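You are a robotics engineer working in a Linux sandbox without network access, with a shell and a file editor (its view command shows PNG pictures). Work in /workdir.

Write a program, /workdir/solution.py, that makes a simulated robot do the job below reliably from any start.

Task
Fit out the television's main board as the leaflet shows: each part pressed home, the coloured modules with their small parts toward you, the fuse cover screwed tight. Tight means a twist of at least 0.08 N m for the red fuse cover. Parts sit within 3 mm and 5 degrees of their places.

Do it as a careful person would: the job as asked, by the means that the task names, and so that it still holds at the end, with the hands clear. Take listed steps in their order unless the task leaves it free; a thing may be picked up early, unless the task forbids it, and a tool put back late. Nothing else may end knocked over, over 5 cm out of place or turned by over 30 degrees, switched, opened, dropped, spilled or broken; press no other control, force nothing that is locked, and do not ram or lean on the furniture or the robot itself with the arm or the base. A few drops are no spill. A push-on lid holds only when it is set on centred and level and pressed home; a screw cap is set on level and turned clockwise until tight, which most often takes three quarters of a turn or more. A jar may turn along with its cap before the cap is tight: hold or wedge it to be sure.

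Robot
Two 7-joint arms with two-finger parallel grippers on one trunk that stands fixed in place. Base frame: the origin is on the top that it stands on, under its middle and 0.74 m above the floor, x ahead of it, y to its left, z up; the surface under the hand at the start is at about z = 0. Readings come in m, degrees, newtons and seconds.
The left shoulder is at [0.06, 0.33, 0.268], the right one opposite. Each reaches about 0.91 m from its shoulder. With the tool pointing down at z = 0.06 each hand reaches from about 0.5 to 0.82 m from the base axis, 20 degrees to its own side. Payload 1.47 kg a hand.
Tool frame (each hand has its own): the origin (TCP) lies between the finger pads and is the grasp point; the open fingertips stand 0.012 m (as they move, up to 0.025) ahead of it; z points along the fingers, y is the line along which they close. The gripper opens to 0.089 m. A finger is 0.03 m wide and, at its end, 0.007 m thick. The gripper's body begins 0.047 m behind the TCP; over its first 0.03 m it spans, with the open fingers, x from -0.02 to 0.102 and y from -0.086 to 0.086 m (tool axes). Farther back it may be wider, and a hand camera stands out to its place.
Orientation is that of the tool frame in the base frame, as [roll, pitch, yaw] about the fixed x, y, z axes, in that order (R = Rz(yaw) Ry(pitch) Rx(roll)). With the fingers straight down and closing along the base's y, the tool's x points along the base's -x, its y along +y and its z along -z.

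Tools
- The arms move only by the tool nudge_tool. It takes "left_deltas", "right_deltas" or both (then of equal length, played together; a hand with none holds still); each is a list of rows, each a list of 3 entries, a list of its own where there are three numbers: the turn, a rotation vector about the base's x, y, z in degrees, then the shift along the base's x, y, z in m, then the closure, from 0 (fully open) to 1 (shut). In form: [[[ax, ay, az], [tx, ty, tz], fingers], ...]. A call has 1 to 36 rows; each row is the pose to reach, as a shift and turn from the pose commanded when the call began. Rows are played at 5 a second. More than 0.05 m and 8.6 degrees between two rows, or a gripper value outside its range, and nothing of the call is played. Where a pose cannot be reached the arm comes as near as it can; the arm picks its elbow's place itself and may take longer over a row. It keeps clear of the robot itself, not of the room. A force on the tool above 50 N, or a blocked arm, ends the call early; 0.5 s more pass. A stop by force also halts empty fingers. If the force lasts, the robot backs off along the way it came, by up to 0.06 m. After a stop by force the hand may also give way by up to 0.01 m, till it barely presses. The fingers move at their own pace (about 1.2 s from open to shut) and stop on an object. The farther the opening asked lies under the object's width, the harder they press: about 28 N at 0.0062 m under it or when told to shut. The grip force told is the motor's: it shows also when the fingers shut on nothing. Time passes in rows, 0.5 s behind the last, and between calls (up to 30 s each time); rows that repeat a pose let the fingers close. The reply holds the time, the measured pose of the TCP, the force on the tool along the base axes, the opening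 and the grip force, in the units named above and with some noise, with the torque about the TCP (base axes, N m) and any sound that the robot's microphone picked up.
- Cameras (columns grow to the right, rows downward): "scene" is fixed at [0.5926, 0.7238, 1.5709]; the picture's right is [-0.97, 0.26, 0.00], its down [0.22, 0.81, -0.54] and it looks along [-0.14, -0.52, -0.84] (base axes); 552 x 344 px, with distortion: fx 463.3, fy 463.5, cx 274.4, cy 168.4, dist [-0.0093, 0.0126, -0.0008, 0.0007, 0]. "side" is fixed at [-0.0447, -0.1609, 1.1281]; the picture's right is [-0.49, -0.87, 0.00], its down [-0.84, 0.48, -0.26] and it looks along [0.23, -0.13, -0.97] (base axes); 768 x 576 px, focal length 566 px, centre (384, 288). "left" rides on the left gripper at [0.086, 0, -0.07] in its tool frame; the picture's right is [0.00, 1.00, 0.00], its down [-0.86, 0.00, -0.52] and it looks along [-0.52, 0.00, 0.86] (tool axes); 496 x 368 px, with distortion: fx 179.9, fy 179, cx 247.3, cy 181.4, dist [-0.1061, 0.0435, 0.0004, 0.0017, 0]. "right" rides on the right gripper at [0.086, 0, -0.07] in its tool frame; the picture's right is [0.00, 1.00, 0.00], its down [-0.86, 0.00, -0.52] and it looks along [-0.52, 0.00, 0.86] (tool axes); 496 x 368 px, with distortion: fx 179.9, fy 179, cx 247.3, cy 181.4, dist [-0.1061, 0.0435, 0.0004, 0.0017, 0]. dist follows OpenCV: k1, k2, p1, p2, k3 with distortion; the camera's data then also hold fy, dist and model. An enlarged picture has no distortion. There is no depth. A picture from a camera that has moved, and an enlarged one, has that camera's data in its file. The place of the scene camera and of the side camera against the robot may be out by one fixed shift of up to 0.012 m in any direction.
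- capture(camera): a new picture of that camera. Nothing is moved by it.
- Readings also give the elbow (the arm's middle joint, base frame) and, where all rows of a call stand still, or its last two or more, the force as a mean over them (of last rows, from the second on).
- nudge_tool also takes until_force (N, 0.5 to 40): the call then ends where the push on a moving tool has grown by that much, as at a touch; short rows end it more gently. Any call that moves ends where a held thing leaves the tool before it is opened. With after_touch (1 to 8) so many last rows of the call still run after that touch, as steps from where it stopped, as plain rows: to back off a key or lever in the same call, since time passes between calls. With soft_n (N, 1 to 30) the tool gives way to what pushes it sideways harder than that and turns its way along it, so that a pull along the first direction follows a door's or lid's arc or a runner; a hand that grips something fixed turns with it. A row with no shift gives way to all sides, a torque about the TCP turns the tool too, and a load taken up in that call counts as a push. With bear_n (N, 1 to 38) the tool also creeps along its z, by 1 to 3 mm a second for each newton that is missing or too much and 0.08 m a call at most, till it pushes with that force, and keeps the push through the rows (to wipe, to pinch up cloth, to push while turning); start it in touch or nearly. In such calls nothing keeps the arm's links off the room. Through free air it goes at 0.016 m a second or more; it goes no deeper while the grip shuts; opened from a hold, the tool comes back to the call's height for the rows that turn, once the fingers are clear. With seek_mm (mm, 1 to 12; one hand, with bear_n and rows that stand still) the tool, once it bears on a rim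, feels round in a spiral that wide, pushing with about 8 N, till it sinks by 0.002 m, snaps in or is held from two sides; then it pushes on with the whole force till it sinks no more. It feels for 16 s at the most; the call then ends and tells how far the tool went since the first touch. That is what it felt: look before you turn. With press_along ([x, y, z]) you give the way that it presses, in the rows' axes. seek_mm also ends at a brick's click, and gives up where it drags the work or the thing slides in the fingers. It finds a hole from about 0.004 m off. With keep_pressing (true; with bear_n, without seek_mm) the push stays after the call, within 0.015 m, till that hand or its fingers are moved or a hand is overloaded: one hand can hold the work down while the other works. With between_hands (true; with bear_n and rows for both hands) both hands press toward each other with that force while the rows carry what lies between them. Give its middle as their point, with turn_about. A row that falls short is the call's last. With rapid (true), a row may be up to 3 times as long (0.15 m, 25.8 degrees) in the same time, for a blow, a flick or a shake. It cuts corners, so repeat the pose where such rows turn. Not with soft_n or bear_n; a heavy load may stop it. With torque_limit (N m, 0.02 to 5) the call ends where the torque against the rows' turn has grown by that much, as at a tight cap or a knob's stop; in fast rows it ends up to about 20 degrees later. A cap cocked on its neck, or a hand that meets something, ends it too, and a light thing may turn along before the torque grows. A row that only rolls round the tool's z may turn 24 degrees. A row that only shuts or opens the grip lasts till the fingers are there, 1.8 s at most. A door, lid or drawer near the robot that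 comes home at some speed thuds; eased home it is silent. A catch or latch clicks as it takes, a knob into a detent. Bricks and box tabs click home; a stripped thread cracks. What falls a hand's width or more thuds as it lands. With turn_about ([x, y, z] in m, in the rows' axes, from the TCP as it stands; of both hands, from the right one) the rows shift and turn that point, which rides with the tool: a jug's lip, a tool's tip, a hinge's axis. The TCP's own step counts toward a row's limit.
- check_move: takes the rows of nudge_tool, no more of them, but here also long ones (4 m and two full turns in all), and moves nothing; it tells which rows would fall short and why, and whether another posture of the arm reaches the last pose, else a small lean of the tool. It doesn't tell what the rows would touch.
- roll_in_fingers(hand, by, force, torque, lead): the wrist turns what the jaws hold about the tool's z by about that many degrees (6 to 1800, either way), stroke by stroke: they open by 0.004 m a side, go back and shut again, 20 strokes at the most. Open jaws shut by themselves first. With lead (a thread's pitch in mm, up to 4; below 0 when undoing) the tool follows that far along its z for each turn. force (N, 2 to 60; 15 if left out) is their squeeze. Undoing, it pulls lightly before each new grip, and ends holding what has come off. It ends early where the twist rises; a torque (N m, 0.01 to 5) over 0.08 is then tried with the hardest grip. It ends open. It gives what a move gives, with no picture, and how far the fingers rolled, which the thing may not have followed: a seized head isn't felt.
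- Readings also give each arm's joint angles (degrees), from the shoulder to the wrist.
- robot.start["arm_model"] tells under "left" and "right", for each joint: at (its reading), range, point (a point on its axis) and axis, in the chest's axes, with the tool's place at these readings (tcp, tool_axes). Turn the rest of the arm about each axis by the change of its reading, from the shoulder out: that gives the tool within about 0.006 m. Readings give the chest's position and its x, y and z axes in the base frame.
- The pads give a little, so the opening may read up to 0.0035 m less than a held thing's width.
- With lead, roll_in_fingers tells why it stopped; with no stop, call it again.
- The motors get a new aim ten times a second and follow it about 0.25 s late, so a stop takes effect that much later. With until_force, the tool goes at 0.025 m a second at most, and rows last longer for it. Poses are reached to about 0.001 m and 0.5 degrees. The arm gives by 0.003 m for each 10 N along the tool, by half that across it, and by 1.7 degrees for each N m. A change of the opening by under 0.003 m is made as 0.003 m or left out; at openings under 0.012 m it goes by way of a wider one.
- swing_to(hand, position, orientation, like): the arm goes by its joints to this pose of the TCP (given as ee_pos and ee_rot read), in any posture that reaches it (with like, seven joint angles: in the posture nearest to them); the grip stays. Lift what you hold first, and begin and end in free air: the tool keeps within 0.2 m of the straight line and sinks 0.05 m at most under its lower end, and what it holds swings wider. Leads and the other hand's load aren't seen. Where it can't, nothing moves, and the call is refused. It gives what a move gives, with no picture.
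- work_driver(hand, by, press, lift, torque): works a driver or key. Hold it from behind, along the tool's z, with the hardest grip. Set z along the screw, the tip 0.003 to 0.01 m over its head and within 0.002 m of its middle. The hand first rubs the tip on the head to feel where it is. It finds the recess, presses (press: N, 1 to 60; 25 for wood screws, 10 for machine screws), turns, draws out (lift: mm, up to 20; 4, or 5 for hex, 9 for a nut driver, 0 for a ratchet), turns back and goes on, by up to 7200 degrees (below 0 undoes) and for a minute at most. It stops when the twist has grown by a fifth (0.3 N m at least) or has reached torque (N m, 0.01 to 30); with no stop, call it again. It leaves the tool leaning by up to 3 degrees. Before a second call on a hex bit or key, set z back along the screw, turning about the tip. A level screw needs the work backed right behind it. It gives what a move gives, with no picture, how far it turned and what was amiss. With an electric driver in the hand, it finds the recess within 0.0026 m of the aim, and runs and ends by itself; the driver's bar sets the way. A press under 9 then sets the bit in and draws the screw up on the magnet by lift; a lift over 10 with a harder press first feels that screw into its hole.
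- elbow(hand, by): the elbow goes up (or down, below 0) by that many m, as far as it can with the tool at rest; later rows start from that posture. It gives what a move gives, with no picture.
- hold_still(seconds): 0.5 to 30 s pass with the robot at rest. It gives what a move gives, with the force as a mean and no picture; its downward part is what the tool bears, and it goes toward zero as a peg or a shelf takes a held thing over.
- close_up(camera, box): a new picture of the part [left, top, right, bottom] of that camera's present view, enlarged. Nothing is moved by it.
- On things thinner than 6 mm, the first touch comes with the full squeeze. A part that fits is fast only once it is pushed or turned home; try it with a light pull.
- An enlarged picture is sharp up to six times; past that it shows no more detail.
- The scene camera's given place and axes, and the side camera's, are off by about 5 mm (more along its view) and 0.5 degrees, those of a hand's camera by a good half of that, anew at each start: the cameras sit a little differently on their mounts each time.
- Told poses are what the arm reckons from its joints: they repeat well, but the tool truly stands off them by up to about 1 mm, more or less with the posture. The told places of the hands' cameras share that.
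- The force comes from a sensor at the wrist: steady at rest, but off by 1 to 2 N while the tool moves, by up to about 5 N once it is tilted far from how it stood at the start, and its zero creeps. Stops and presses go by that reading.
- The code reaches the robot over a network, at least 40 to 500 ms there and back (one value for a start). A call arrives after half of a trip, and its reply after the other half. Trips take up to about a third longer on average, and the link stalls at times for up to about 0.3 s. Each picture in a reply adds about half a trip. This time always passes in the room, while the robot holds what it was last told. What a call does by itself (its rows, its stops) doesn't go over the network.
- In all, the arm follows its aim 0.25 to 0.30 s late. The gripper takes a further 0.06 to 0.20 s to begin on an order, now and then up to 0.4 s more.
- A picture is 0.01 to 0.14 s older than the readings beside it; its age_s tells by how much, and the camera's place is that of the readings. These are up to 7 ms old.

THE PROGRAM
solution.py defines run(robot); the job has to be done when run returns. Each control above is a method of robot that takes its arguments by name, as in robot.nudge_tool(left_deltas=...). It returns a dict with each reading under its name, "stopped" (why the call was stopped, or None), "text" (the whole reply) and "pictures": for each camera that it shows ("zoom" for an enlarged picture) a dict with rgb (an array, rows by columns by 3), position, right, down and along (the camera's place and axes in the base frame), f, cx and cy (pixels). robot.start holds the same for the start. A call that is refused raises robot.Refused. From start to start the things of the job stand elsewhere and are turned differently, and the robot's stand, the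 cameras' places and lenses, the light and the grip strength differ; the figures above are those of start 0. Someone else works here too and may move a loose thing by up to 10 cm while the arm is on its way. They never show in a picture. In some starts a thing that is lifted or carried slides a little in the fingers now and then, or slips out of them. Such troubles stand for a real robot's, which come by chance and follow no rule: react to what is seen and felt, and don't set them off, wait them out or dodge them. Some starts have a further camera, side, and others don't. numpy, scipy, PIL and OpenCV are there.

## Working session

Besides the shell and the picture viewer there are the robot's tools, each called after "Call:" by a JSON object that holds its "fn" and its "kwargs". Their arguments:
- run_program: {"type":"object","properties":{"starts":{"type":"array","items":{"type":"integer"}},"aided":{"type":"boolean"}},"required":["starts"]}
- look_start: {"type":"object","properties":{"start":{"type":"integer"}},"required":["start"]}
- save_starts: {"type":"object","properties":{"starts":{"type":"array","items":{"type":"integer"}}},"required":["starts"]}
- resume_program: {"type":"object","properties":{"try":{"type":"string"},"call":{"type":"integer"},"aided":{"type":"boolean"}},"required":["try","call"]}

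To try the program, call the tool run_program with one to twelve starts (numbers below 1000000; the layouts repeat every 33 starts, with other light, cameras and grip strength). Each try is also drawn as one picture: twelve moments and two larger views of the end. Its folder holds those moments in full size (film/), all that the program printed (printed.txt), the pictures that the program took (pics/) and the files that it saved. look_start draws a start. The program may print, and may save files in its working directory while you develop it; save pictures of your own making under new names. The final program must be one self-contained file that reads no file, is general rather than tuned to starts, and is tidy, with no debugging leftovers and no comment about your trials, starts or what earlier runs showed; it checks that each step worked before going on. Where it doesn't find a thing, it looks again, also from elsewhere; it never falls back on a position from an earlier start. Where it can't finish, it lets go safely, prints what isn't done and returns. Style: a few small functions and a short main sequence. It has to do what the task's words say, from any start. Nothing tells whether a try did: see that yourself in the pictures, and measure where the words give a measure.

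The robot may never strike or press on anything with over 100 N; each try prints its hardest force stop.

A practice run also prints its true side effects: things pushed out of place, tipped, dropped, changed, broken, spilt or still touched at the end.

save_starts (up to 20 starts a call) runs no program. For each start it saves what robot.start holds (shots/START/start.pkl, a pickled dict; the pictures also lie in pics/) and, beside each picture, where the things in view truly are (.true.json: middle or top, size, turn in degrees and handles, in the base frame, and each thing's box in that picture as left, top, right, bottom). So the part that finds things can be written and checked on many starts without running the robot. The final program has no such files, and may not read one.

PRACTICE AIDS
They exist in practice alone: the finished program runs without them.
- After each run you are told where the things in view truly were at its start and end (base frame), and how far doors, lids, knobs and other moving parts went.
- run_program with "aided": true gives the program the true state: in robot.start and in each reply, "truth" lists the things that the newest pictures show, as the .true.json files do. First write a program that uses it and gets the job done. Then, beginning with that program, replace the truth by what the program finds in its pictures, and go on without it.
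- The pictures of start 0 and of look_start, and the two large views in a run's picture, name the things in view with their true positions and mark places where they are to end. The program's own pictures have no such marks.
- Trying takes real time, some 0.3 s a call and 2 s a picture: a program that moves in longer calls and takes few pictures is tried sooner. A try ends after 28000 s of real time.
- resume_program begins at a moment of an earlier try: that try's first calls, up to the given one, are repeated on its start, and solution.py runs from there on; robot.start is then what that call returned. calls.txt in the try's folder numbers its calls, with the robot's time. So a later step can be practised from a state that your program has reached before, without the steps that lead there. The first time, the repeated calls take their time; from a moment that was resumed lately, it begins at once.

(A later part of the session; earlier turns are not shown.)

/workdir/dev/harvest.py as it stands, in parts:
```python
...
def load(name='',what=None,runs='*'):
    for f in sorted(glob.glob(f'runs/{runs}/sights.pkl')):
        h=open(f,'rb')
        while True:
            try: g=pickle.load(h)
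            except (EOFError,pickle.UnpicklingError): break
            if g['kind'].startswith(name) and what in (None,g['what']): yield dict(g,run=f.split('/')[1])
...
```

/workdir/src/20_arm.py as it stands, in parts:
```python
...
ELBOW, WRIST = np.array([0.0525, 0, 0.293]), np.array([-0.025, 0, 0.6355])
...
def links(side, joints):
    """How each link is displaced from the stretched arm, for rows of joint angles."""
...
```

```bash
cd /workdir && export OMP_NUM_THREADS=1 OPENBLAS_NUM_THREADS=1; cat > dev/t78.py <<'E'
from core import *
I=lambda v:np.round(v).astype(int)
rows=[r for r in pickle.load(open('/tmp/swings.pkl','rb')) if not r[9] or 'blocked' in r[9]]
m=np.array([r[6] for r in rows]); Q=np.array([r[4] for r in rows]); G=np.array([r[5] for r in rows])
E=links('right',Q)[:,3,2]@np.r_[ELBOW,1]; EG=links('right',G)[:,3,2]@np.r_[ELBOW,1]
edges=np.arange(0.16,0.6,0.03)
for a,b in zip(edges,edges[1:]):
    k=(E>=a)&(E<b)
    if k.any(): print('%.2f'%a,k.sum(),I(np.percentile(m[k],[50,90,99,100])*1e3),'dz',I(np.percentile((EG-E)[k],[0,50,100])*1e3))
for i in np.flatnonzero(E<0.34): r=rows[i]; print(r[0][-3:],r[1],r[2][0],I(r[4]),'%.2f'%E[i],int(m[i]*1e3), 'END' if i+1==len(rows) or rows[i+1][1]!=r[1]+1 else '')
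E
python3 dev/t78.py | cut -c1-170
```

```text
0.16 2 [30 34 35 35] dz [22 26 29]
0.19 2 [33 35 35 35] dz [25 27 28]
0.22 14 [ 28  50 124 134] dz [ -3  25 124]
0.25 16 [ 27  35 104 116] dz [-13  24  81]
0.28 52 [18 32 33 34] dz [-10  16  30]
0.31 91 [12 27 30 32] dz [-18   9  27]
0.34 185 [ 8 23 31 33] dz [-15   4  27]
0.37 345 [ 7 23 31 38] dz [-14   3  28]
0.40 626 [ 6 20 26 84] dz [-13   2  53]
0.43 1138 [ 5 17 26 48] dz [-11   1  35]
0.46 2080 [ 4 14 24 32] dz [-11   0  19]
0.49 3613 [ 3 11 20 27] dz [-9  0 14]
0.52 7281 [ 2  7 15 24] dz [-8  0 10]
0.55 11893 [ 2  7 15 51] dz [-4  0  5]
454 1333 r [  73   82 -107  136   99  133   59] 0.33 26 
454 1334 r [  66   96 -110  137  107  124   64] 0.25 29 END
454 1343 r [  69   84 -105  134   86  113   70] 0.31 7 
455 1544 l [-80  68  28  57  51  20 -92] 0.33 2 END
456 486 l [  -2   79 -108  129   74  111   16] 0.34 22 END
457 952 l [-74  67   8  40  41  54 -80] 0.33 5 END
457 961 l [-66  68  -4  42  44  49 -21] 0.33 1 
457 962 l [-59  67 -15  43  47  43  39] 0.33 1 
457 963 l [-52  69 -25  45  50  35  97] 0.33 1 
457 964 l [-46  74 -34  45  54  25 155] 0.31 0 END
457 1202 r [  63   93 -117  158   92  118   64] 0.27 20 END
457 1211 r [  67   84 -113  154   74  108   71] 0.32 12 
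457 1329 r [  78   90 -106  152  104   88  108] 0.29 21 END
459 1456 l [-69  67 -27  34  31  69 -28] 0.34 3 END
460 581 r [ -32   69   29   44   -8  129 -157] 0.33 1 END
460 980 r [  6 -83 -58 158 -59  95  48] 0.33 4 END
460 1416 r [  -6  -93  -91  168 -103   49   16] 0.25 0 END
460 1425 r [ -8 -86 -84 165 -83  57  27] 0.29 1 
460 1426 r [-10 -81 -75 162 -61  66  38] 0.33 1 
461 736 r [ -97 -101   72  157  106   95  116] 0.23 1 END
461 745 r [-90 -88  77 153 106  88 107] 0.29 12 
461 746 r [-87 -81  72 147 100  92 101] 0.33 23 
461 1659 r [ 52  81 -80 114   4 124  77] 0.30 5 
461 1660 r [ 60  95 -89 116  -3 118  87] 0.24 133 
461 1663 r [ 53  75 -73 120   9 114 110] 0.33 2 
461 1664 r [ 51  77 -72 122  15 111 110] 0.32 3 
461 1665 r [ 52  77 -75 126  21 109 106] 0.32 0 
461 1666 r [ 52  78 -78 131  26 106 101] 0.32 7 
461 1667 r [ 52  77 -83 135  30 105  96] 0.33 6 
461 1668 r [ 53  78 -89 139  34 104  91] 0.33 6 
461 1669 r [ 53  78 -94 143  38 103  87] 0.33 6 
461 1670 r [ 53  80 -99 146  43 102  82] 0.33 7 
461 1671 r [  52   81 -103  150   48   99   79] 0.33 6 
461 1672 r [  52   83 -107  153   54   98   75] 0.32 7 
461 1673 r [  52   84 -109  157   61   95   72] 0.32 9 
461 1674 r [  51   86 -111  162   69   93   68] 0.31 10 END
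462 1233 r [ 85 -83 -50 166 -50  92 -16] 0.34 27 END
462 1351 r [ 71 -88 -48 168 -49  96 152] 0.31 7 END
462 1400 r [ 50 -83 -51 164 -47  93  75] 0.33 31 
462 1401 r [ 54 -90 -46 168 -47  98  76] 0.31 33 END
462 1482 r [ 56 -94 -52 170 -52 100  48] 0.28 31 END
463 417 r [  80   81 -103  144  103   82  104] 0.32 21 END
463 532 r [-36  81 112 151 -71  93 123] 0.33 20 
463 533 r [-39  82 111 155 -70  91 121] 0.33 19 
463 534 r [-40  85 109 159 -71  93 120] 0.31 20 END
463 559 l [ -17   92 -110  131   97  131   40] 0.27 27 END
463 1102 r [ -5 -80 -67 175 -94  46  21] 0.34 19 
463 1103 r [ -23  -93 -117  176 -120   31    4] 0.23 4 END
463 1112 r [ -13  -87 -118  171 -121   26   19] 0.26 8 
463 1113 r [  -6  -83 -110  170 -112   25   34] 0.29 8 
463 1114 r [   1  -78 -101  169 -102   24   49] 0.32 10 
463 1132 r [-21 -78 -80 163 -56  58 135] 0.34 27 END
463 1219 l [  44   80 -107  153   68   94  -82] 0.34 11 
463 1220 l [  46   86 -111  162   69   92  -88] 0.31 18 END
463 1452 r [  85  -87  -75  143 -106   97  -92] 0.30 32 END
463 1461 r [  84  -78  -83  144 -114   91  -38] 0.34 7 
464 1310 l [   7   81 -100  140  110   81  101] 0.32 25 
464 1311 l [  7  87 -98 143 111  85 103] 0.29 28 END
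464 1441 r [ 64  79 -98 118  90 140  31] 0.33 27 
464 1442 r [  62   88 -103  120   93  137   30] 0.29 27 
464 1443 r [  59   97 -108  123   96  134   30] 0.25 29 
464 1444 r [  57  107 -113  126   99  132   29] 0.20 29 END
464 1739 r [-97 -91  73 156 104  89 108] 0.28 34 END
464 1748 r [-94 -81  73 151  83  80 107] 0.33 9 END
464 1807 r [-94 -93  73 156 105  89 112] 0.27 35 END
464 1816 r [-89 -84  75 153  94  88 117] 0.31 6 
464 1817 r [-86 -79  72 149  83  95 124] 0.34 24 
465 562 r [-12 -84 -74 164 -66  76 152] 0.31 30 END
465 1564 r [ 17 -84 -71 157 -99  89 -96] 0.32 3 END
465 1733 r [  43   87 -118  159   63   97   92] 0.31 7 END
466 430 r [  85   87 -108  157  107  124 -124] 0.30 19 END
466 1198 l [  79   91 -106  138   91  111  -70] 0.28 23 
466 1199 l [  89  111 -108  144  105  115  -75] 0.18 25 END
466 1208 l [  94   82 -107  141   87   91  -18] 0.32 17 
467 502 r [  55   90 -129  130   91  146   82] 0.30 26 
467 503 r [  37   94 -111  141  100  125   56] 0.27 29 END
467 512 r [  42   81 -103  136   92  117   49] 0.32 12 
467 1191 l [ -12   80 -104  123   80  143   19] 0.33 27 
467 1192 l [ -20  109 -119  132   98  153   20] 0.20 35 END
467 1201 l [  -7   82 -108  128   87  130   37] 0.32 10 
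467 1576 l [ -73   67  -18   33  -10   54 -132] 0.33 9 END
468 543 l [   8   98 -112  150  104  123   68] 0.25 28 END
468 553 l [  11   85 -114  147   85  116   53] 0.32 22 
469 537 r [  64   94 -110  151  104  111   80] 0.27 25 END
469 546 r [  62   82 -108  149   86  104   87] 0.32 15 
469 1062 r [-84 -79  87 162  24  88 100] 0.33 10 END
470 562 l [ -15   88 -108  132   95  126   40] 0.30 6 END
470 572 l [ -12   79 -102  126   91  123   44] 0.34 2 
470 958 r [ -39   85  110  158  -70   93 -120] 0.31 10 END
471 453 r [  81   79 -105  149   71   88  111] 0.34 11 END
471 636 r [-99 -86  65 150  67  98 168] 0.31 21 END
472 445 r [  77  -89  -72  146 -104  104  -84] 0.29 32 END
472 454 r [  77  -78  -82  145 -113   94  -33] 0.33 11 
472 1308 r [-25  84 105 148 -74  93  64] 0.31 21 END
472 1418 r [  30   88 -113  153   96  112   64] 0.30 23 END
474 952 r [  39  -82  -90  163 -111   40   32] 0.31 15 END
474 1451 r [ 85 -83 -49 166 -48  92  44] 0.34 28 END
475 1733 r [-126 -100   64  129   94  126   52] 0.24 12 END
475 1742 r [-118  -89   74  129   78  111   41] 0.29 11 
475 1743 r [-116  -85   74  127   64  106   30] 0.31 0 
475 1744 r [-114  -81   75  124   49  102   19] 0.33 2 
476 507 r [  65   97 -113  152  102  121   68] 0.25 27 END
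476 516 r [  68   87 -110  149   82  110   73] 0.30 18 
476 517 r [  70   80 -110  146   64  105   80] 0.33 10 
476 849 r [ 18  87 107 127 -96 125 -40] 0.30 29 END
476 1179 r [-45  87 111 162 -69  93 -92] 0.30 9 END
476 1325 r [  59   87 -108  142  101  109   72] 0.30 25 END
477 1114 r [  87   81 -104  142  117   98  106] 0.32 28 
477 1115 r [  84   97 -108  160  107   94  108] 0.25 24 END
477 1124 r [  86   87 -109  157   85   87  109] 0.30 13 
477 1125 r [  87   81 -110  153   66   85  111] 0.33 5 
477 1352 l [ -3  80 -93 131 109  78 102] 0.32 26 END
493 1373 r [   2  -83  -55  163  -40   95 -100] 0.33 1 END
493 1458 r [  40   85 -106  120   86   96   87] 0.31 21 
493 1459 r [  36  103 -112  160  104  109   96] 0.22 28 END
493 1468 r [  40   92 -112  156   86  104  100] 0.28 14 
493 1469 r [  44   84 -114  152   70  104  105] 0.32 10 
494 1163 l [  24   81 -106  147   72   91  -64] 0.33 19 END
494 1704 r [  45   81 -112  124  103  115  106] 0.33 27 
494 1705 r [  46   84 -108  126  100  108  102] 0.32 26 
494 1706 r [  44   91 -107  129  101  107   99] 0.28 27 
494 1707 r [  42   98 -105  131  102  106   96] 0.24 29 END
495 1230 r [ 84 -83 -50 167 -50  91 -16] 0.34 26 END
495 1344 r [ 70 -88 -48 169 -48  95 152] 0.31 6 END
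495 1394 r [ 52 -85 -51 164 -48  95  51] 0.33 21 
495 1395 r [ 56 -92 -47 168 -48 100  48] 0.29 32 END
495 1477 r [ 56 -93 -50 170 -51  99  48] 0.29 13 END
496 547 r [-32  79 105 141 -58  93 103] 0.34 22 
496 548 r [-40  85 109 159 -70  92 120] 0.31 19 END
496 573 l [ -14   82 -106  131   91  121   40] 0.32 26 END
496 1055 r [ -23  -91 -118  176 -122   28    4] 0.24 3 END
496 1160 l [  46   86 -111  163   69   92  -88] 0.31 16 END
496 1392 r [  85  -87  -75  143 -106   97  -92] 0.29 32 END
497 685 r [-13  77  97 122 -52  67 -25] 0.34 13 
497 686 r [-19  88 107 130 -65  70 -15] 0.29 17 
497 687 r [-26  99 118 138 -79  73  -5] 0.25 57 
497 689 r [-27  87 107 137 -74  63 -20] 0.30 7 
497 690 r [-23  85 100 136 -76  62 -33] 0.30 14 
497 691 r [-20  84  93 135 -78  62 -45] 0.30 17 
497 722 r [ 19  90 109 127 -98 129 -40] 0.28 30 END
497 1420 l [ 14  77 -96 128 121  95 107] 0.34 19 
497 1421 l [ 12  80 -97 132 118  92 106] 0.33 26 
497 1422 l [ 10  82 -97 135 116  90 105] 0.31 29 
497 1423 l [  9  84 -97 139 114  87 104] 0.30 29 
497 1424 l [  7  87 -97 143 111  85 103] 0.29 28 END
497 1716 l [  19   82 -107  134   73   96   64] 0.32 17 END
497 1790 r [-110  -90   68  131   93  121   42] 0.29 29 
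497 1791 r [-120 -112   66  134  108  132   61] 0.18 35 END
498 1351 r [  7 -83 -71 158 -70  91 -84] 0.32 9 END
498 1442 r [  8 -87 -71 159 -71  94  68] 0.30 28 END
498 1558 r [  8 -87 -71 159 -71  94  68] 0.30 27 END
498 1673 r [  8 -87 -71 159 -71  94  48] 0.30 12 END
498 1788 r [  8 -87 -71 159 -71  94 -12] 0.30 24 END
498 1808 r [-27 -83 -71 164 -48  67 132] 0.32 19 END
498 1889 r [  21  -97  -70  157 -104  101 -100] 0.25 33 END
498 1898 r [  17  -86  -70  153  -83   94 -103] 0.31 11 
498 1899 r [  14  -79  -70  149  -66   93 -106] 0.34 17 
498 2055 r [  43   86 -118  159   62   96   32] 0.31 10 END
499 476 r [  85   87 -108  158  108  124 -124] 0.30 17 END
499 1567 r [  83  100 -113  159  103  114   84] 0.24 25 END
499 1576 r [  83   89 -112  155   86  109   89] 0.29 16 
499 1577 r [  82   82 -113  151   69  108   96] 0.33 6 
500 521 r [  32   84 -117   91   69  138   19] 0.32 21 
500 522 r [  34   99 -140  104   92  137   25] 0.26 116 
500 523 r [  43   88 -117  123   88  121   42] 0.30 24 
500 524 r [  36   95 -111  142  101  126   56] 0.26 29 END
500 533 r [  44   86 -109  139   89  116   68] 0.31 6 
500 534 r [  50   81 -114  134   73  112   82] 0.33 17 
501 524 l [   6  101 -112  150  106  126   68] 0.23 32 END
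501 534 l [   8   85 -117  146   84  120   52] 0.32 0 
502 503 r [  63   94 -110  150  104  111   80] 0.27 25 END
502 512 r [  60   81 -100  146  109   96   40] 0.32 23 
502 969 r [-84 -79  88 162  25  88 100] 0.33 11 END
503 969 r [-31  80 104 147 -65  88   2] 0.33 16 
503 970 r [-39  85 109 158 -70  93   0] 0.31 15 END
503 1362 r [ -9 -85 -75 160 -58  66 144] 0.31 28 END
504 3949 r [-30 -87  -5 141  -6 126  56] 0.34 1 END
```

```bash
cd /workdir && ls dev src 2>/dev/null | head -150 && wc -l src/* 2>/dev/null || find . -name '35_search.py'
```

```text
dev:
against.py
ba.py
ba2.py
boardviews.pkl
bound.pkl
bound2.pkl
build.py
cal13.pkl
cal13.py
caps.py
carve.pkl
carve.py
carve2.py
core.py
cover.log
cover.py
edit.py
em.py
ends.py
final_034.py
fit_board.py
fit_board2.py
fit_leaf.py
fit_left.py
fit_palette.py
fit_parts.py
found13.pkl
harvest.py
hooks.py
keep.py
label0.py
label1.py
label2.py
layouts.png
layouts.py
lib0.py
looks.py
m.png
m1.png
m2.png
mont.py
old
ortho.py
plot_layouts.py
poses13.pkl
rec.py
room.py
s1.py
s10.py
s11.py
s12.py
s13.py
s14.py
s15.py
s16.py
s2.py
s3.py
s4.py
s5.py
s6.py
s7.py
s8.py
s9.py
same.py
step.sh
sum.sh
t1.py
t10.py
t11.py
t12.py
t13.py
t14.py
t15.py
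t16.py
t17.py
t18.py
t19.py
t2.py
t20.py
t21.py
t22.py
t23.py
t24.py
t25.py
t26.py
t27.py
t28.py
t29.py
t3.py
t30.py
t31.py
t32.py
t33.py
t34.py
t35.py
t36.py
t37.py
t38.py
t39.py
t4.py
t40.py
t41.py
t42.py
t43.py
t44.py
t45.py
t46.py
t47.py
t48.py
t49.py
t5.py
t50.py
t51.py
t52.py
t53.py
t54.py
t55.py
t56.py
t57.py
t58.py
t59.py
t6.py
t60.py
t61.py
t62.py
t63.py
t64.py
t65.py
t66.py
t67.py
t68.py
t69.py
t7.py
t70.py
t71.py
t72.py
t73.py
t74.py
t75.py
t76.py
t77.py
t78.py
t8.py
t9.py
tones.pkl
ways.py
ways2.py

src:
    14 src/00_head.py
   165 src/10_geometry.py
   124 src/15_models.py
    21 src/16_palette.py
   130 src/20_arm.py
   143 src/25_clearance.py
   179 src/30_vision.py
   214 src/35_search.py
   134 src/40_motion.py
   162 src/50_cell.py
   147 src/55_survey.py
   242 src/60_plan.py
   109 src/70_handle.py
   135 src/75_fasten.py
    91 src/80_job.py
    13 src/90_main.py
  2023 total
```

```bash
cd /workdir && cat src/00_head.py src/10_geometry.py src/15_models.py src/20_arm.py
```

```text
"""Fit out the television's main board in the leaflet's order."""
import itertools
import math
from collections import Counter
from contextlib import suppress
from dataclasses import dataclass
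from functools import cache, cached_property

import cv2
import numpy as np
from scipy.optimize import least_squares
from scipy.sparse.csgraph import dijkstra
from scipy.spatial.distance import cdist
from scipy.spatial.transform import Rotation
# ---------------------------------------------------------------- poses and solids

MM = 0.001
X, Y, Z = np.eye(3)


def unit(v):
    return v / np.maximum(np.linalg.norm(v, axis=-1, keepdims=True), 1e-12)


def pose(at=(0, 0, 0), axes=np.eye(3)):
    out = np.eye(4)
    out[:3, :3], out[:3, 3] = axes, at
    return out


def turn(axis, degrees):
    return pose(axes=Rotation.from_rotvec(np.radians(degrees) * np.asarray(axis)).as_matrix())


def inverse(T):
    return pose(-T[:3, :3].T @ T[:3, 3], T[:3, :3].T)


def apply(T, points):
    return np.asarray(points) @ T[:3, :3].T + T[:3, 3]


def displaced(T, step):
    """T shifted by step[:3] and turned about its own origin by the rotation vector step[3:], in outer axes."""
    return pose(T[:3, 3] + step[:3], Rotation.from_rotvec(step[3:]).as_matrix() @ T[:3, :3])


def raised(T, height):
    return pose(height * Z) @ T


def step_between(A, B):
    return np.r_[B[:3, 3] - A[:3, 3], Rotation.from_matrix(B[:3, :3] @ A[:3, :3].T).as_rotvec()]


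def spread(shift_mm, degrees, axes=np.eye(3), pivot=np.zeros(3)):
    """How far a pose may be out: a column for each of three shifts along the axes and three turns about them."""
    ways = np.block([[axes, np.cross(pivot, axes.T).T], [0 * axes, axes]])
    return ways * (np.r_[np.ones(3) * shift_mm * MM, np.radians(np.ones(3) * degrees)] + 1e-6)


def angle(a, b):
    """Degrees between unit vectors."""
    return np.degrees(np.arccos(np.clip((a * b).sum(-1), -1, 1)))


def lattice(xs, ys, zs=(0.0,)):
    return np.array(list(itertools.product(xs, ys, zs)))


def around(centre, radius):
    """Points all round the centre."""
    return centre + radius * unit(lattice(*[(-1, 0, 1)] * 3))


class Solid:
    """A convex body between two polygons (mm), with its faces for ray casting and its edges for matching."""

    def __init__(self, colour, low, high, bevel=0.0, smooth=False):
        self.colour, self.bevel, self.smooth = colour, bevel * MM, smooth
        low, high = np.array(low, float) * MM, np.array(high, float) * MM
        self.corners = np.vstack([low, high])
        self.middle = (self.corners.min(0) + self.corners.max(0)) / 2
        self.half = np.ptp(self.corners, axis=0) / 2
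        n = len(low)
        sides = unit(np.cross(np.roll(low, -1, 0) - low, high - low))
        lid = unit(np.cross(low[1] - low[0], low[2] - low[1]))
        self.normals = np.vstack([sides, -lid, lid])
        self.offsets = (self.normals * np.vstack([low, low[0], high[0]])).sum(1)
        rows = []
        for i in range(n):
            j = (i + 1) % n
            for a, b, face, soft in ((low[i], low[j], -lid, 0), (high[i], high[j], lid, 0),
                                     (low[i], high[i], sides[i - 1], smooth)):
                count = int(np.clip(np.round(np.linalg.norm(b - a) / (2 * MM)), smooth, 30))
                rows += [np.r_[a + (b - a) * (k + 0.5) / count, unit(b - a), sides[i], face, soft]
                         for k in range(count)]
        self.edges = np.reshape(rows, (-1, 13))

    def shifted(self, by):
        return Solid(self.colour, *np.split(self.corners / MM + by, 2), self.bevel / MM, self.smooth)

    def depth(self, eye, rays):
        """Where each ray enters, in units of its length; inf for a miss."""
        slope = rays @ self.normals.T
        reach = (self.offsets - self.normals @ eye) / np.where(np.abs(slope) < 1e-12, 1e-12, slope)
        enter = np.where(slope <= -1e-12, reach, -np.inf).max(1)
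        leave = np.where(slope > -1e-12, reach, np.inf).min(1)
        return np.where((enter <= leave) & (enter > 0), enter, np.inf)

    def outline(self, eye):
        """Points and directions of the edges that face the eye, and which of them are contours."""
        point, along, one, other, soft = np.split(self.edges, [3, 6, 9, 12], axis=1)
        faces = [((eye - point) * normal).sum(1) > 0 for normal in (one, other)]
        contour = faces[0] != faces[1]
        keep = contour | (faces[0] & (soft[:, 0] == 0))
        outward = unit(np.cross(along, eye - point))
        outward *= np.sign((outward * (one + other)).sum(1, keepdims=True))
        outward = np.where(contour[:, None], outward, unit(one + other))
        core = (one + other) / (1 + (one * other).sum(1, keepdims=True))
        return point[keep], (self.bevel * (outward - core))[keep], along[keep], contour[keep]


def span(extent):
    return (-extent / 2, extent / 2) if np.isscalar(extent) else extent


def block(colour, x, y, z, at=(0, 0), bevel=0.0):
    """A box; each extent is a range, or a size about the middle."""
    (x0, x1), (y0, y1) = np.add(span(x), at[0]), np.add(span(y), at[1])
    low, high = ([(x0, y0, h), (x1, y0, h), (x1, y1, h), (x0, y1, h)] for h in span(z))
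    return Solid(colour, low, high, bevel)


def drum(colour, diameter, z, at=(0, 0), bevel=0.0, top=None):
    """An upright cylinder, or a cone that narrows to the diameter top."""
    angles = np.arange(24) * np.pi / 12
    circle = np.c_[np.cos(angles), np.sin(angles)] * 1.004 / 2
    low, high = (np.c_[circle * d + at, np.full(24, h)] for d, h in zip((diameter, top or diameter), z))
    return Solid(colour, low, high, bevel, smooth=True)


def paint(solid):
    """A patch of colour that has no edges to match."""
    solid.edges = np.empty((0, 13))
    return solid


def cast(bodies, eye, rays):
    """Depth and colour of the first solid on each ray; bodies are (solids, pose) pairs."""
    depth, colour = np.full(len(rays), np.inf), np.full(len(rays), -1)
    lengths = np.linalg.norm(rays, axis=1)
    for solids, T in bodies:
        start, ways = apply(inverse(T), eye), rays @ T[:3, :3]
        for solid in solids:
            to = solid.middle - start
            near = np.flatnonzero(to @ to - (ways @ to / lengths) ** 2 <= solid.half @ solid.half)
            found = solid.depth(start, ways[near])
            first = found < depth[near]
            depth[near[first]], colour[near[first]] = found[first], solid.colour
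    return depth, colour


class Skin:
    """Points spread evenly over what shows of some solids from six sides; each stands for the same area."""

    def __init__(self, solids, count=400):
        corners = np.vstack([solid.corners for solid in solids])
        low, size = corners.min(0), np.ptp(corners, axis=0)
        self.area, rows = 2 * size @ np.roll(size, 1) / count, []
        for normal in (X, Y, Z, -X, -Y, -Z):
            counts = np.where(normal, 1, np.ceil(size / np.sqrt(self.area))).astype(int)
            eye = low + size / 2 + 50 * normal
            rays = low + size * (np.array(list(np.ndindex(*counts))) + 0.5) / counts - eye
            depth, colour = cast([(solids, np.eye(4))], eye, rays)
            hit = np.isfinite(depth)
            rows.append(np.c_[eye + rays[hit] * depth[hit, None], np.tile(normal, (hit.sum(), 1)), colour[hit]])
        self.points, self.normals, colours = np.split(np.vstack(rows), [3, 6], axis=1)
        self.colours = colours[:, 0].astype(int)
# ---------------------------------------------------------------- the parts and the bench, in mm
# A part's frame lies in the middle of its foot: x across its thickness, y along its width, z up.

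WOOD, SLATE, CIRCUIT, PAPER, BLACK, METAL, WHITE, RED, ORANGE, COPPER, YELLOW, GREEN, BLUE, UNKNOWN = range(14)


@dataclass(eq=False)
class Kind:
    name: str
    solids: list
    socket: list
    marks: tuple = ()           # details that tell its ends apart
    handles: tuple = ()         # what it may be held by besides its widest faces
    seat: float = 29.0          # height of its foot once home
    mouth: float = 37.0         # height of its foot where it first meets the board's fittings
    entry: float = 7.0          # how near it is to its seat once it is surely inside its socket
    lean: float = 16.0          # degrees that the tool may lean as it puts the part in
    ways: int = 2               # how many ways round it may go in
    push: float = 38.0          # newtons that it is pressed with at most
    snaps: bool = True          # whether it is heard to go home

    def __post_init__(self):
        corners = np.vstack([solid.corners for solid in self.solids])
        self.middle = Z * corners[:, 2].max() / 2
        self.half = np.abs(corners - self.middle).max(0)
        self.corners, self.radius = corners, np.linalg.norm(corners - self.middle, axis=1).max()
        self.hull = block(UNKNOWN, *(2 * self.half[:2] / MM + 2), (0, 2 * self.half[2] / MM + 1))
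        self.skin = Skin(self.solids)
        self.round, self.thin = self.ways > 2, self.half[0] < 7 * MM
        self.bulk = np.prod(2 * self.half / MM) ** (2 / 3)      # about the area of one side, in square mm
        self.spins = np.array([turn(Z, 360 * way / self.ways) for way in range(self.ways)])


@dataclass(eq=False)
class Part:
    kind: Kind
    pose: np.ndarray
    home: bool = False

    @property
    def middle(self):
        return apply(self.pose, self.kind.middle)

    def overlaps(self, other):
        return (np.abs(apply(inverse(other.pose), self.middle) - other.kind.middle) < other.kind.half + 2 * MM).all()


def collar(colour, x, y, wall=2.4, top=37):
    """A socket's frame; the hollow is drawn as a thin lid."""
    return [block(colour, x, y, (29, top)), block(UNKNOWN, x - 2 * wall, y - 2 * wall, (top, top + 0.02))]


def ring(colour, outer, inner, top):
    return [drum(colour, outer, (29, top)), drum(UNKNOWN, inner, (top, top + 0.02))]


def module(name, colour):
    card, head = block(colour, 1.6, 44.2, (7.5, 48.5)), block(colour, 12, 46, (39.2, 49), bevel=1.2)
    sill, tongue = block(colour, 7, 44.2, (7, 12), bevel=0.4), block(YELLOW, 5, 36.5, (0, 7), bevel=1.1)
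    small_parts = paint(block(UNKNOWN, (-0.9, -0.8), 42, (13, 38)))
    return Kind(f"{name} module", [card, head, sill, tongue, small_parts], collar(colour, 11.6, 44, wall=2.7),
                handles=(sill,), lean=46, ways=1)


MODULES = {name: module(name, colour) for name, colour in
           dict(blue=BLUE, yellow=YELLOW, red=RED, white=WHITE, green=GREEN).items()}
FLYBACK = Kind("flyback transformer",
               [drum(BLACK, 32, (7, 47.8)), drum(BLACK, 32, (47.8, 51), top=26), drum(RED, 12, (51, 58)),
                drum(RED, 12, (58, 60), top=8), block(YELLOW, 17, 23, (0, 7), bevel=0.8),
                *(block(BLACK, 10.5, 10, (10, 45.7), at=(0, y), bevel=1.2) for y in (-18, 18))],
               collar(BLACK, 23.6, 29.6))
SINK = Kind("heat sink", [block(METAL, 9, 18, (0, 34)), paint(block(METAL, 3, 31, (0, 34))),
                          *(block(METAL, 18, 1.2, (0, 34), at=(0, y)) for y in (-15.4, -12.2, -9, 9, 12.2, 15.4))],
            [block(METAL, 4.3, 10.2, (29, 48.8))], marks=(block(UNKNOWN, 6.4, 12.4, (-0.05, 0)),), mouth=49)
VENTS = tuple(drum(BLACK, 3.45, (55, 55.05), at=(0, y)) for y in (-15.1, 0, 15.1))
CAN = Kind("shield can", [block(COPPER, 25.4, 55.4, (0, 55), bevel=0.3), *VENTS],
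           collar(METAL, 30.4, 60.6, wall=1.9, top=34.2), marks=VENTS,
           seat=28.2, mouth=79, entry=2.8, push=12, snaps=False)
CAPACITOR = Kind("capacitor", [drum(BLUE, 24.5, (0, 41.8), bevel=1), drum(METAL, 19, (41.8, 42))],
                 ring(METAL, 32, 25.8, 39), mouth=39, ways=12)
TUNER = Kind("tuner", [block(METAL, 18, 54, (6.5, 46.6), bevel=0.5), block(YELLOW, 7.3, 44.5, (0, 6.5), bevel=0.8)],
             collar(BLACK, 13.6, 51.7))
RELAY = Kind("relay", [block(ORANGE, 17.6, 21.6, (11.5, 35), bevel=1.2), block(BLACK, 18, 22, (7, 11.5), bevel=0.5),
                       block(YELLOW, 11.5, 14.5, (0, 7), bevel=0.8)], collar(BLACK, 17.7, 21.4))
FUSE = Kind("fuse", [drum(WHITE, 6, (6, 26)), *(drum(METAL, 6.3, z, bevel=0.5) for z in ((0, 6), (26, 32)))],
            ring(BLACK, 13.9, 6.7, 48), seat=30, mouth=48, entry=2.5, lean=61, ways=12, push=12, snaps=False)
COVER = Kind("fuse cover", [drum(RED, 23.2, (0, 27.5))], [], marks=(drum(UNKNOWN, 15, (-0.05, 0)),),
             seat=41.5, mouth=62, entry=10, lean=1, ways=12, push=3, snaps=False)
POWER = Kind("power transformer",
             [block(BLACK, 16.3, 44, (7, 45)), block(YELLOW, 35.5, 28.8, (14.4, 37.3), bevel=3),
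              block(YELLOW, 20.5, 26.5, (0, 7), bevel=0.8),
              *(block(BLACK, 35.6, 31.5, z) for z in ((7, 8.6), (12.7, 14.4), (37.3, 39.1)))],
             collar(BLACK, 27.7, 33.7))

# The leaflet's steps, with each socket's place from the middle of the board.
STEPS = [(MODULES["blue"], (72.6, -8.9)), (MODULES["yellow"], (72.6, 58.3)), (MODULES["red"], (72.6, 125.4)),
         (FLYBACK, (72.6, -128.1)), (SINK, (72.6, -70.0)), (SINK, (5.5, -22.0)),
         (MODULES["white"], (5.5, 45.2)), (MODULES["green"], (5.5, 122.2)), (CAN, (5.5, 45.2)), (CAN, (5.5, 122.2)),
         (CAPACITOR, (5.5, -78.1)), (CAPACITOR, (5.5, -130.2)), (TUNER, (-65.6, 120.1)),
         (RELAY, (-65.6, 54.9)), (RELAY, (-65.6, 7.9)), (FUSE, (-65.6, -45.2)), (COVER, (-65.6, -45.2)),
         (POWER, (-65.6, -118.3))]
KINDS = Counter(kind for kind, _ in STEPS)

FRAME = [block(CIRCUIT, 211, 331, (27, 29)),
         *(block(BLUE, 221, 16.5, (0, 32), at=(0, y), bevel=0.8) for y in (-173.7, 173.7)),
         *(block(BLUE, 221, 16, (0, 27), at=(0, y)) for y in (-158, 158)),
         *(drum(METAL, 16, (32, 36.5), at=(x, y), bevel=0.6) for x in (-98.3, 98.3) for y in (-169.3, 169.3))]
SOCKETS = [solid.shifted((*at, 0)) for kind, at in STEPS for solid in kind.socket]
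BOARD = FRAME + SOCKETS
TRAYS = [block(SLATE, (-99.5, 75.3), (237, 418), (0, 6)), block(SLATE, (-99.5, 36), (-416, -238), (0, 6))]
NESTS = [*(block(SLATE, 13, 47, (6, 13.5), at) for at in ((-13, 282), (47, 282), (-13, 368), (47, 368), (-73, 368))),
         *(block(SLATE, 22, 26, (6, 13.5), at=(-72.5, y)) for y in (-268, -325)),
         block(SLATE, 16, 55, (6, 13.5), at=(-73, 282)), block(SLATE, 28, 33, (6, 13.5), at=(-2, -277)),
         block(SLATE, 32, 37, (6, 13.5), at=(-2, -366.5)), drum(SLATE, 16, (6, 18.5), at=(-73, -385))]
RACKS = [(list(MODULES.values()), [(-13, 282, 7), (47, 282, 7), (-13, 368, 7), (47, 368, 7), (-73, 368, 7)]),
         ([FUSE], [(-73, -385, 6)])]
TABLE = [block(WOOD, (-415, 435), (-575, 1500), (-40, 0))]
WALLS = [block(UNKNOWN, (437, 600), (-700, 1500), (0, 1500)), block(UNKNOWN, (-900, 600), (-700, -577), (0, 1500))]
SURROUNDS = WALLS + [block(UNKNOWN, (-130, 170), (505, 1200), (0, 25)),
                     block(UNKNOWN, (140, 435), (650, 1300), (0, 300))]
# The leaflet on its stand, in a frame that leans back as it does.
LEAFLET = [Solid(PAPER, *([(0, y, 0), (168, y, 91), (0, y, 302)] for y in (210, -210)))]
LEAFLET_LEAN = turn(Y, 28.5)
LEAFLET_ENDS, CLUTTER = lattice([50], (-210, 210), [30]) * MM, lattice((-60, 20, 100), [520]) * MM
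# ---------------------------------------------------------------- the arms' geometry
# Joint angles are in degrees and in the right arm's sense; lengths are those of an arm stretched upward.

SHOULDER = {"left": np.array([0.06, 0.33, 0.268]), "right": np.array([0.06, -0.33, 0.268])}
SENSE = {"left": np.array([-1, 1, -1, 1, -1, 1, -1]), "right": np.ones(7)}
ELBOW, WRIST = np.array([0.0525, 0, 0.293]), np.array([-0.025, 0, 0.6355])
TOOL = pose([-0.101, 0, 0.8824], np.diag([-1, -1, 1]))
PIVOTS = np.array([0 * Z, 0 * Z, 0 * Z, ELBOW, WRIST, WRIST, TOOL[:3, 3]])
LOWEST, HIGHEST = np.array([-175, -116, -175, -3, -175, -95, -175]), np.array([175, 118, 175, 181, 175, 178, 175])
DOWN = pose(axes=np.diag([-1, 1, -1]))
CAMERA = pose([0.086, 0, -0.07], np.array([[0, 1, 0], [-0.8555, 0, -0.5178], [-0.5178, 0, 0.8555]]).T)
WIDEST = 88.9 * MM


def beads(a, b, radius):
    """Balls (centre and radius) that fill a capsule given in mm."""
    count = 1 + int(np.ceil(np.linalg.norm(np.subtract(b, a)) / (0.8 * radius)))
    return np.c_[np.linspace(a, b, count), np.full(count, radius)] * MM


LIMBS = [(0, beads((0, 0, -240), (0, 0, -110), 50)), (1, beads((0, 0, -70), (0, 0, 5), 52)),
         (2, beads((0, 65, 0), (0, 65, 110), 50)), (2, beads((0, 0, 130), (0, 0, 200), 48)),
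         (3, beads((12, 0, 230), (52, 15, 293), 52)), (4, beads((52, -84, 290), (-25, -62, 375), 55)),
         (4, beads((-25, 0, 385), (-25, 0, 470), 45)), (5, beads((-25, -30, 500), (-25, -60, 530), 33)),
         (5, beads((-25, -68, 560), (-25, -85, 635), 35)), (6, beads((-25, -55, 635), (-25, 10, 635), 43)),
         (6, beads((-101, 0, 615), (-101, 0, 700), 42))]
LINK_BALLS = np.vstack([balls for _, balls in LIMBS])
LINK_OF = np.concatenate([[link] * len(balls) for link, balls in LIMBS])
BODY_BALLS = np.vstack([beads((0, -14, -105), (0, 14, -105), 38), beads((0, 0, -150), (0, 0, -130), 42),
                        beads((0, -24, -67), (0, 24, -67), 20), beads((-43, 0, -92), (-43, 0, -106), 19),
                        beads((45, 0, -110), (75, 0, -95), 14), beads((89, -4, -74), (89, 4, -74), 22)])


def tip_ahead(opening):
    """How far the fingertips stand ahead of the TCP."""
    return np.sqrt(0.055 ** 2 - (opening / 2 - 0.009) ** 2) - 0.0299


@cache
def finger_balls(opening):
    """Points on both fingers and balls round their knuckles, in the tool frame."""
    inner, tip = opening / 2 / MM, tip_ahead(opening) / MM
    skin = [(x, y, tip - back, 0) for back in (0, 5, 10, 16, 23, 31, 40, 50) for x in (-15.5, -8, 0, 8, 15.5)
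            for y in (inner, inner + 7 + 0.44 * back)]
    finger = np.vstack([np.array(skin) * MM, beads((0, inner + 22, tip - 64), (0, 42, -90), 20)])
    return np.vstack([finger, finger * [1, -1, 1, 1]])


def hand_balls(opening, load=np.empty((0, 3))):
    """The gripper and the points of what it holds, in the tool frame."""
    return np.vstack([BODY_BALLS, finger_balls(opening), np.c_[load, np.zeros(len(load))]])


def spin(axis, degrees):
    cross = np.cross(np.eye(3), axis)
    radians = np.radians(degrees)[..., None, None]
    return np.eye(3) + np.sin(radians) * cross + (1 - np.cos(radians)) * (cross @ cross)


def links(side, joints):
    """How each link is displaced from the stretched arm, for rows of joint angles."""
    out = np.tile(pose(SHOULDER[side]), (len(joints), 8, 1, 1))
    for j, pivot in enumerate(PIVOTS):
        R, before = spin(Y if j % 2 else Z, joints[:, j]), out[:, j, :3, :3]
        out[:, j + 1, :3, :3] = before @ R
        out[:, j + 1, :3, 3] = out[:, j, :3, 3] + (before @ (pivot - R @ pivot)[..., None])[..., 0]
    return out


def tool_pose(side, joints):
    return links(side, joints[None])[0, 7] @ TOOL


def arm_balls(side, joints, hand):
    """Centres of the links' balls and then of the hand's (given in the tool frame), for rows of joint angles."""
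    local = np.vstack([LINK_BALLS[:, :3] * [1, SENSE[side][0], 1], apply(TOOL, hand[:, :3])])
    frames = links(side, joints)[:, np.r_[LINK_OF, np.full(len(hand), 7)], :3]
    return np.einsum("nbij,bj->nbi", frames[..., :3], local) + frames[..., 3]


def postures(side, T):
    """Joint angles that reach the tool pose T: a row for each branch and angle of the last joint, NaN if none."""
    q7 = np.repeat(np.arange(-168.0, 169, 4), 2)
    R6 = T[:3, :3] @ TOOL[:3, :3].T @ spin(Z, -q7)
    seen = (SHOULDER[side] - T[:3, 3]) @ R6 - (WRIST - TOOL[:3, 3])
    forearm = WRIST - ELBOW
    with np.errstate(invalid="ignore"):
        bend = np.arccos(((seen ** 2).sum(1) - ELBOW @ ELBOW - forearm @ forearm)
                         / (2 * np.linalg.norm(ELBOW) * np.linalg.norm(forearm)))
        q4 = np.degrees(bend + np.arctan2(*ELBOW[::2]) - np.arctan2(*forearm[::2]))
        wanted = -spin(Y, -q4) @ ELBOW - forearm
        q6 = np.degrees(np.resize([1, -1], len(q7)) * np.arccos(wanted[:, 2] / np.hypot(seen[:, 0], seen[:, 2]))
                        - np.arctan2(seen[:, 0], seen[:, 2]))
    tipped = (spin(Y, q6) @ seen[..., None])[..., 0]
    q5 = np.degrees(np.arctan2(0, wanted[:, 0]) - np.arctan2(tipped[:, 1], tipped[:, 0]))
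    R3 = R6 @ (spin(Y, q4) @ spin(Z, q5) @ spin(Y, q6)).transpose(0, 2, 1)
    shoulder = np.degrees(np.c_[np.arctan2(R3[:, 1, 2], R3[:, 0, 2]), np.arccos(np.clip(R3[:, 2, 2], -1, 1)),
                                np.arctan2(R3[:, 2, 1], -R3[:, 2, 0])])
    rest = np.c_[q4, q5, q6, q7]
    joints = np.vstack([np.c_[shoulder, rest], np.c_[shoulder * [1, -1, 1] + [180, 0, 180], rest]])
    joints = (joints + 180) % 360 - 180
    joints[~((joints > LOWEST + 4) & (joints < HIGHEST - 4)).all(1)] = np.nan
    return joints


def posture_near(side, joints, goal):
    """The joint angles changed by as little as brings the tool to a pose close by."""
    for _ in range(3):
        T, *nudged = links(side, joints + np.eye(8, 7, -1))[:, 7] @ TOOL
        jacobian = np.transpose([step_between(T, other) for other in nudged])
        joints = joints + np.linalg.lstsq(jacobian, step_between(T, goal), rcond=0.02)[0]
    return np.clip(joints, LOWEST + 4, HIGHEST - 4)


def casing(balls):
    return block(UNKNOWN, *np.c_[(balls[:, :3] - balls[:, 3:]).min(0), (balls[:, :3] + balls[:, 3:]).max(0)] / MM)


LIMB_SOLIDS = {side: [casing(balls * [1, sense[0], 1, 1]) for _, balls in LIMBS] for side, sense in SENSE.items()}
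PALM = block(UNKNOWN, 42, 172, (-160, -47))


def limbs(side, joints, tcp, opening):
    """The arm and its hand as bodies that may hide things."""
    inner, tip = opening / 2 / MM, tip_ahead(opening) / MM
    finger = Solid(UNKNOWN, *([(-16, inner, z), (16, inner, z), (16, inner + thick, z), (-16, inner + thick, z)]
                              for z, thick in ((tip - 75, 42), (tip + 1, 8))))
    frames = links(side, joints[None])[0]
    return [([finger, PALM], tcp), ([finger], tcp @ turn(Z, 180)),
            *(([solid], frames[link]) for solid, (link, _) in zip(LIMB_SOLIDS[side], LIMBS))]
```

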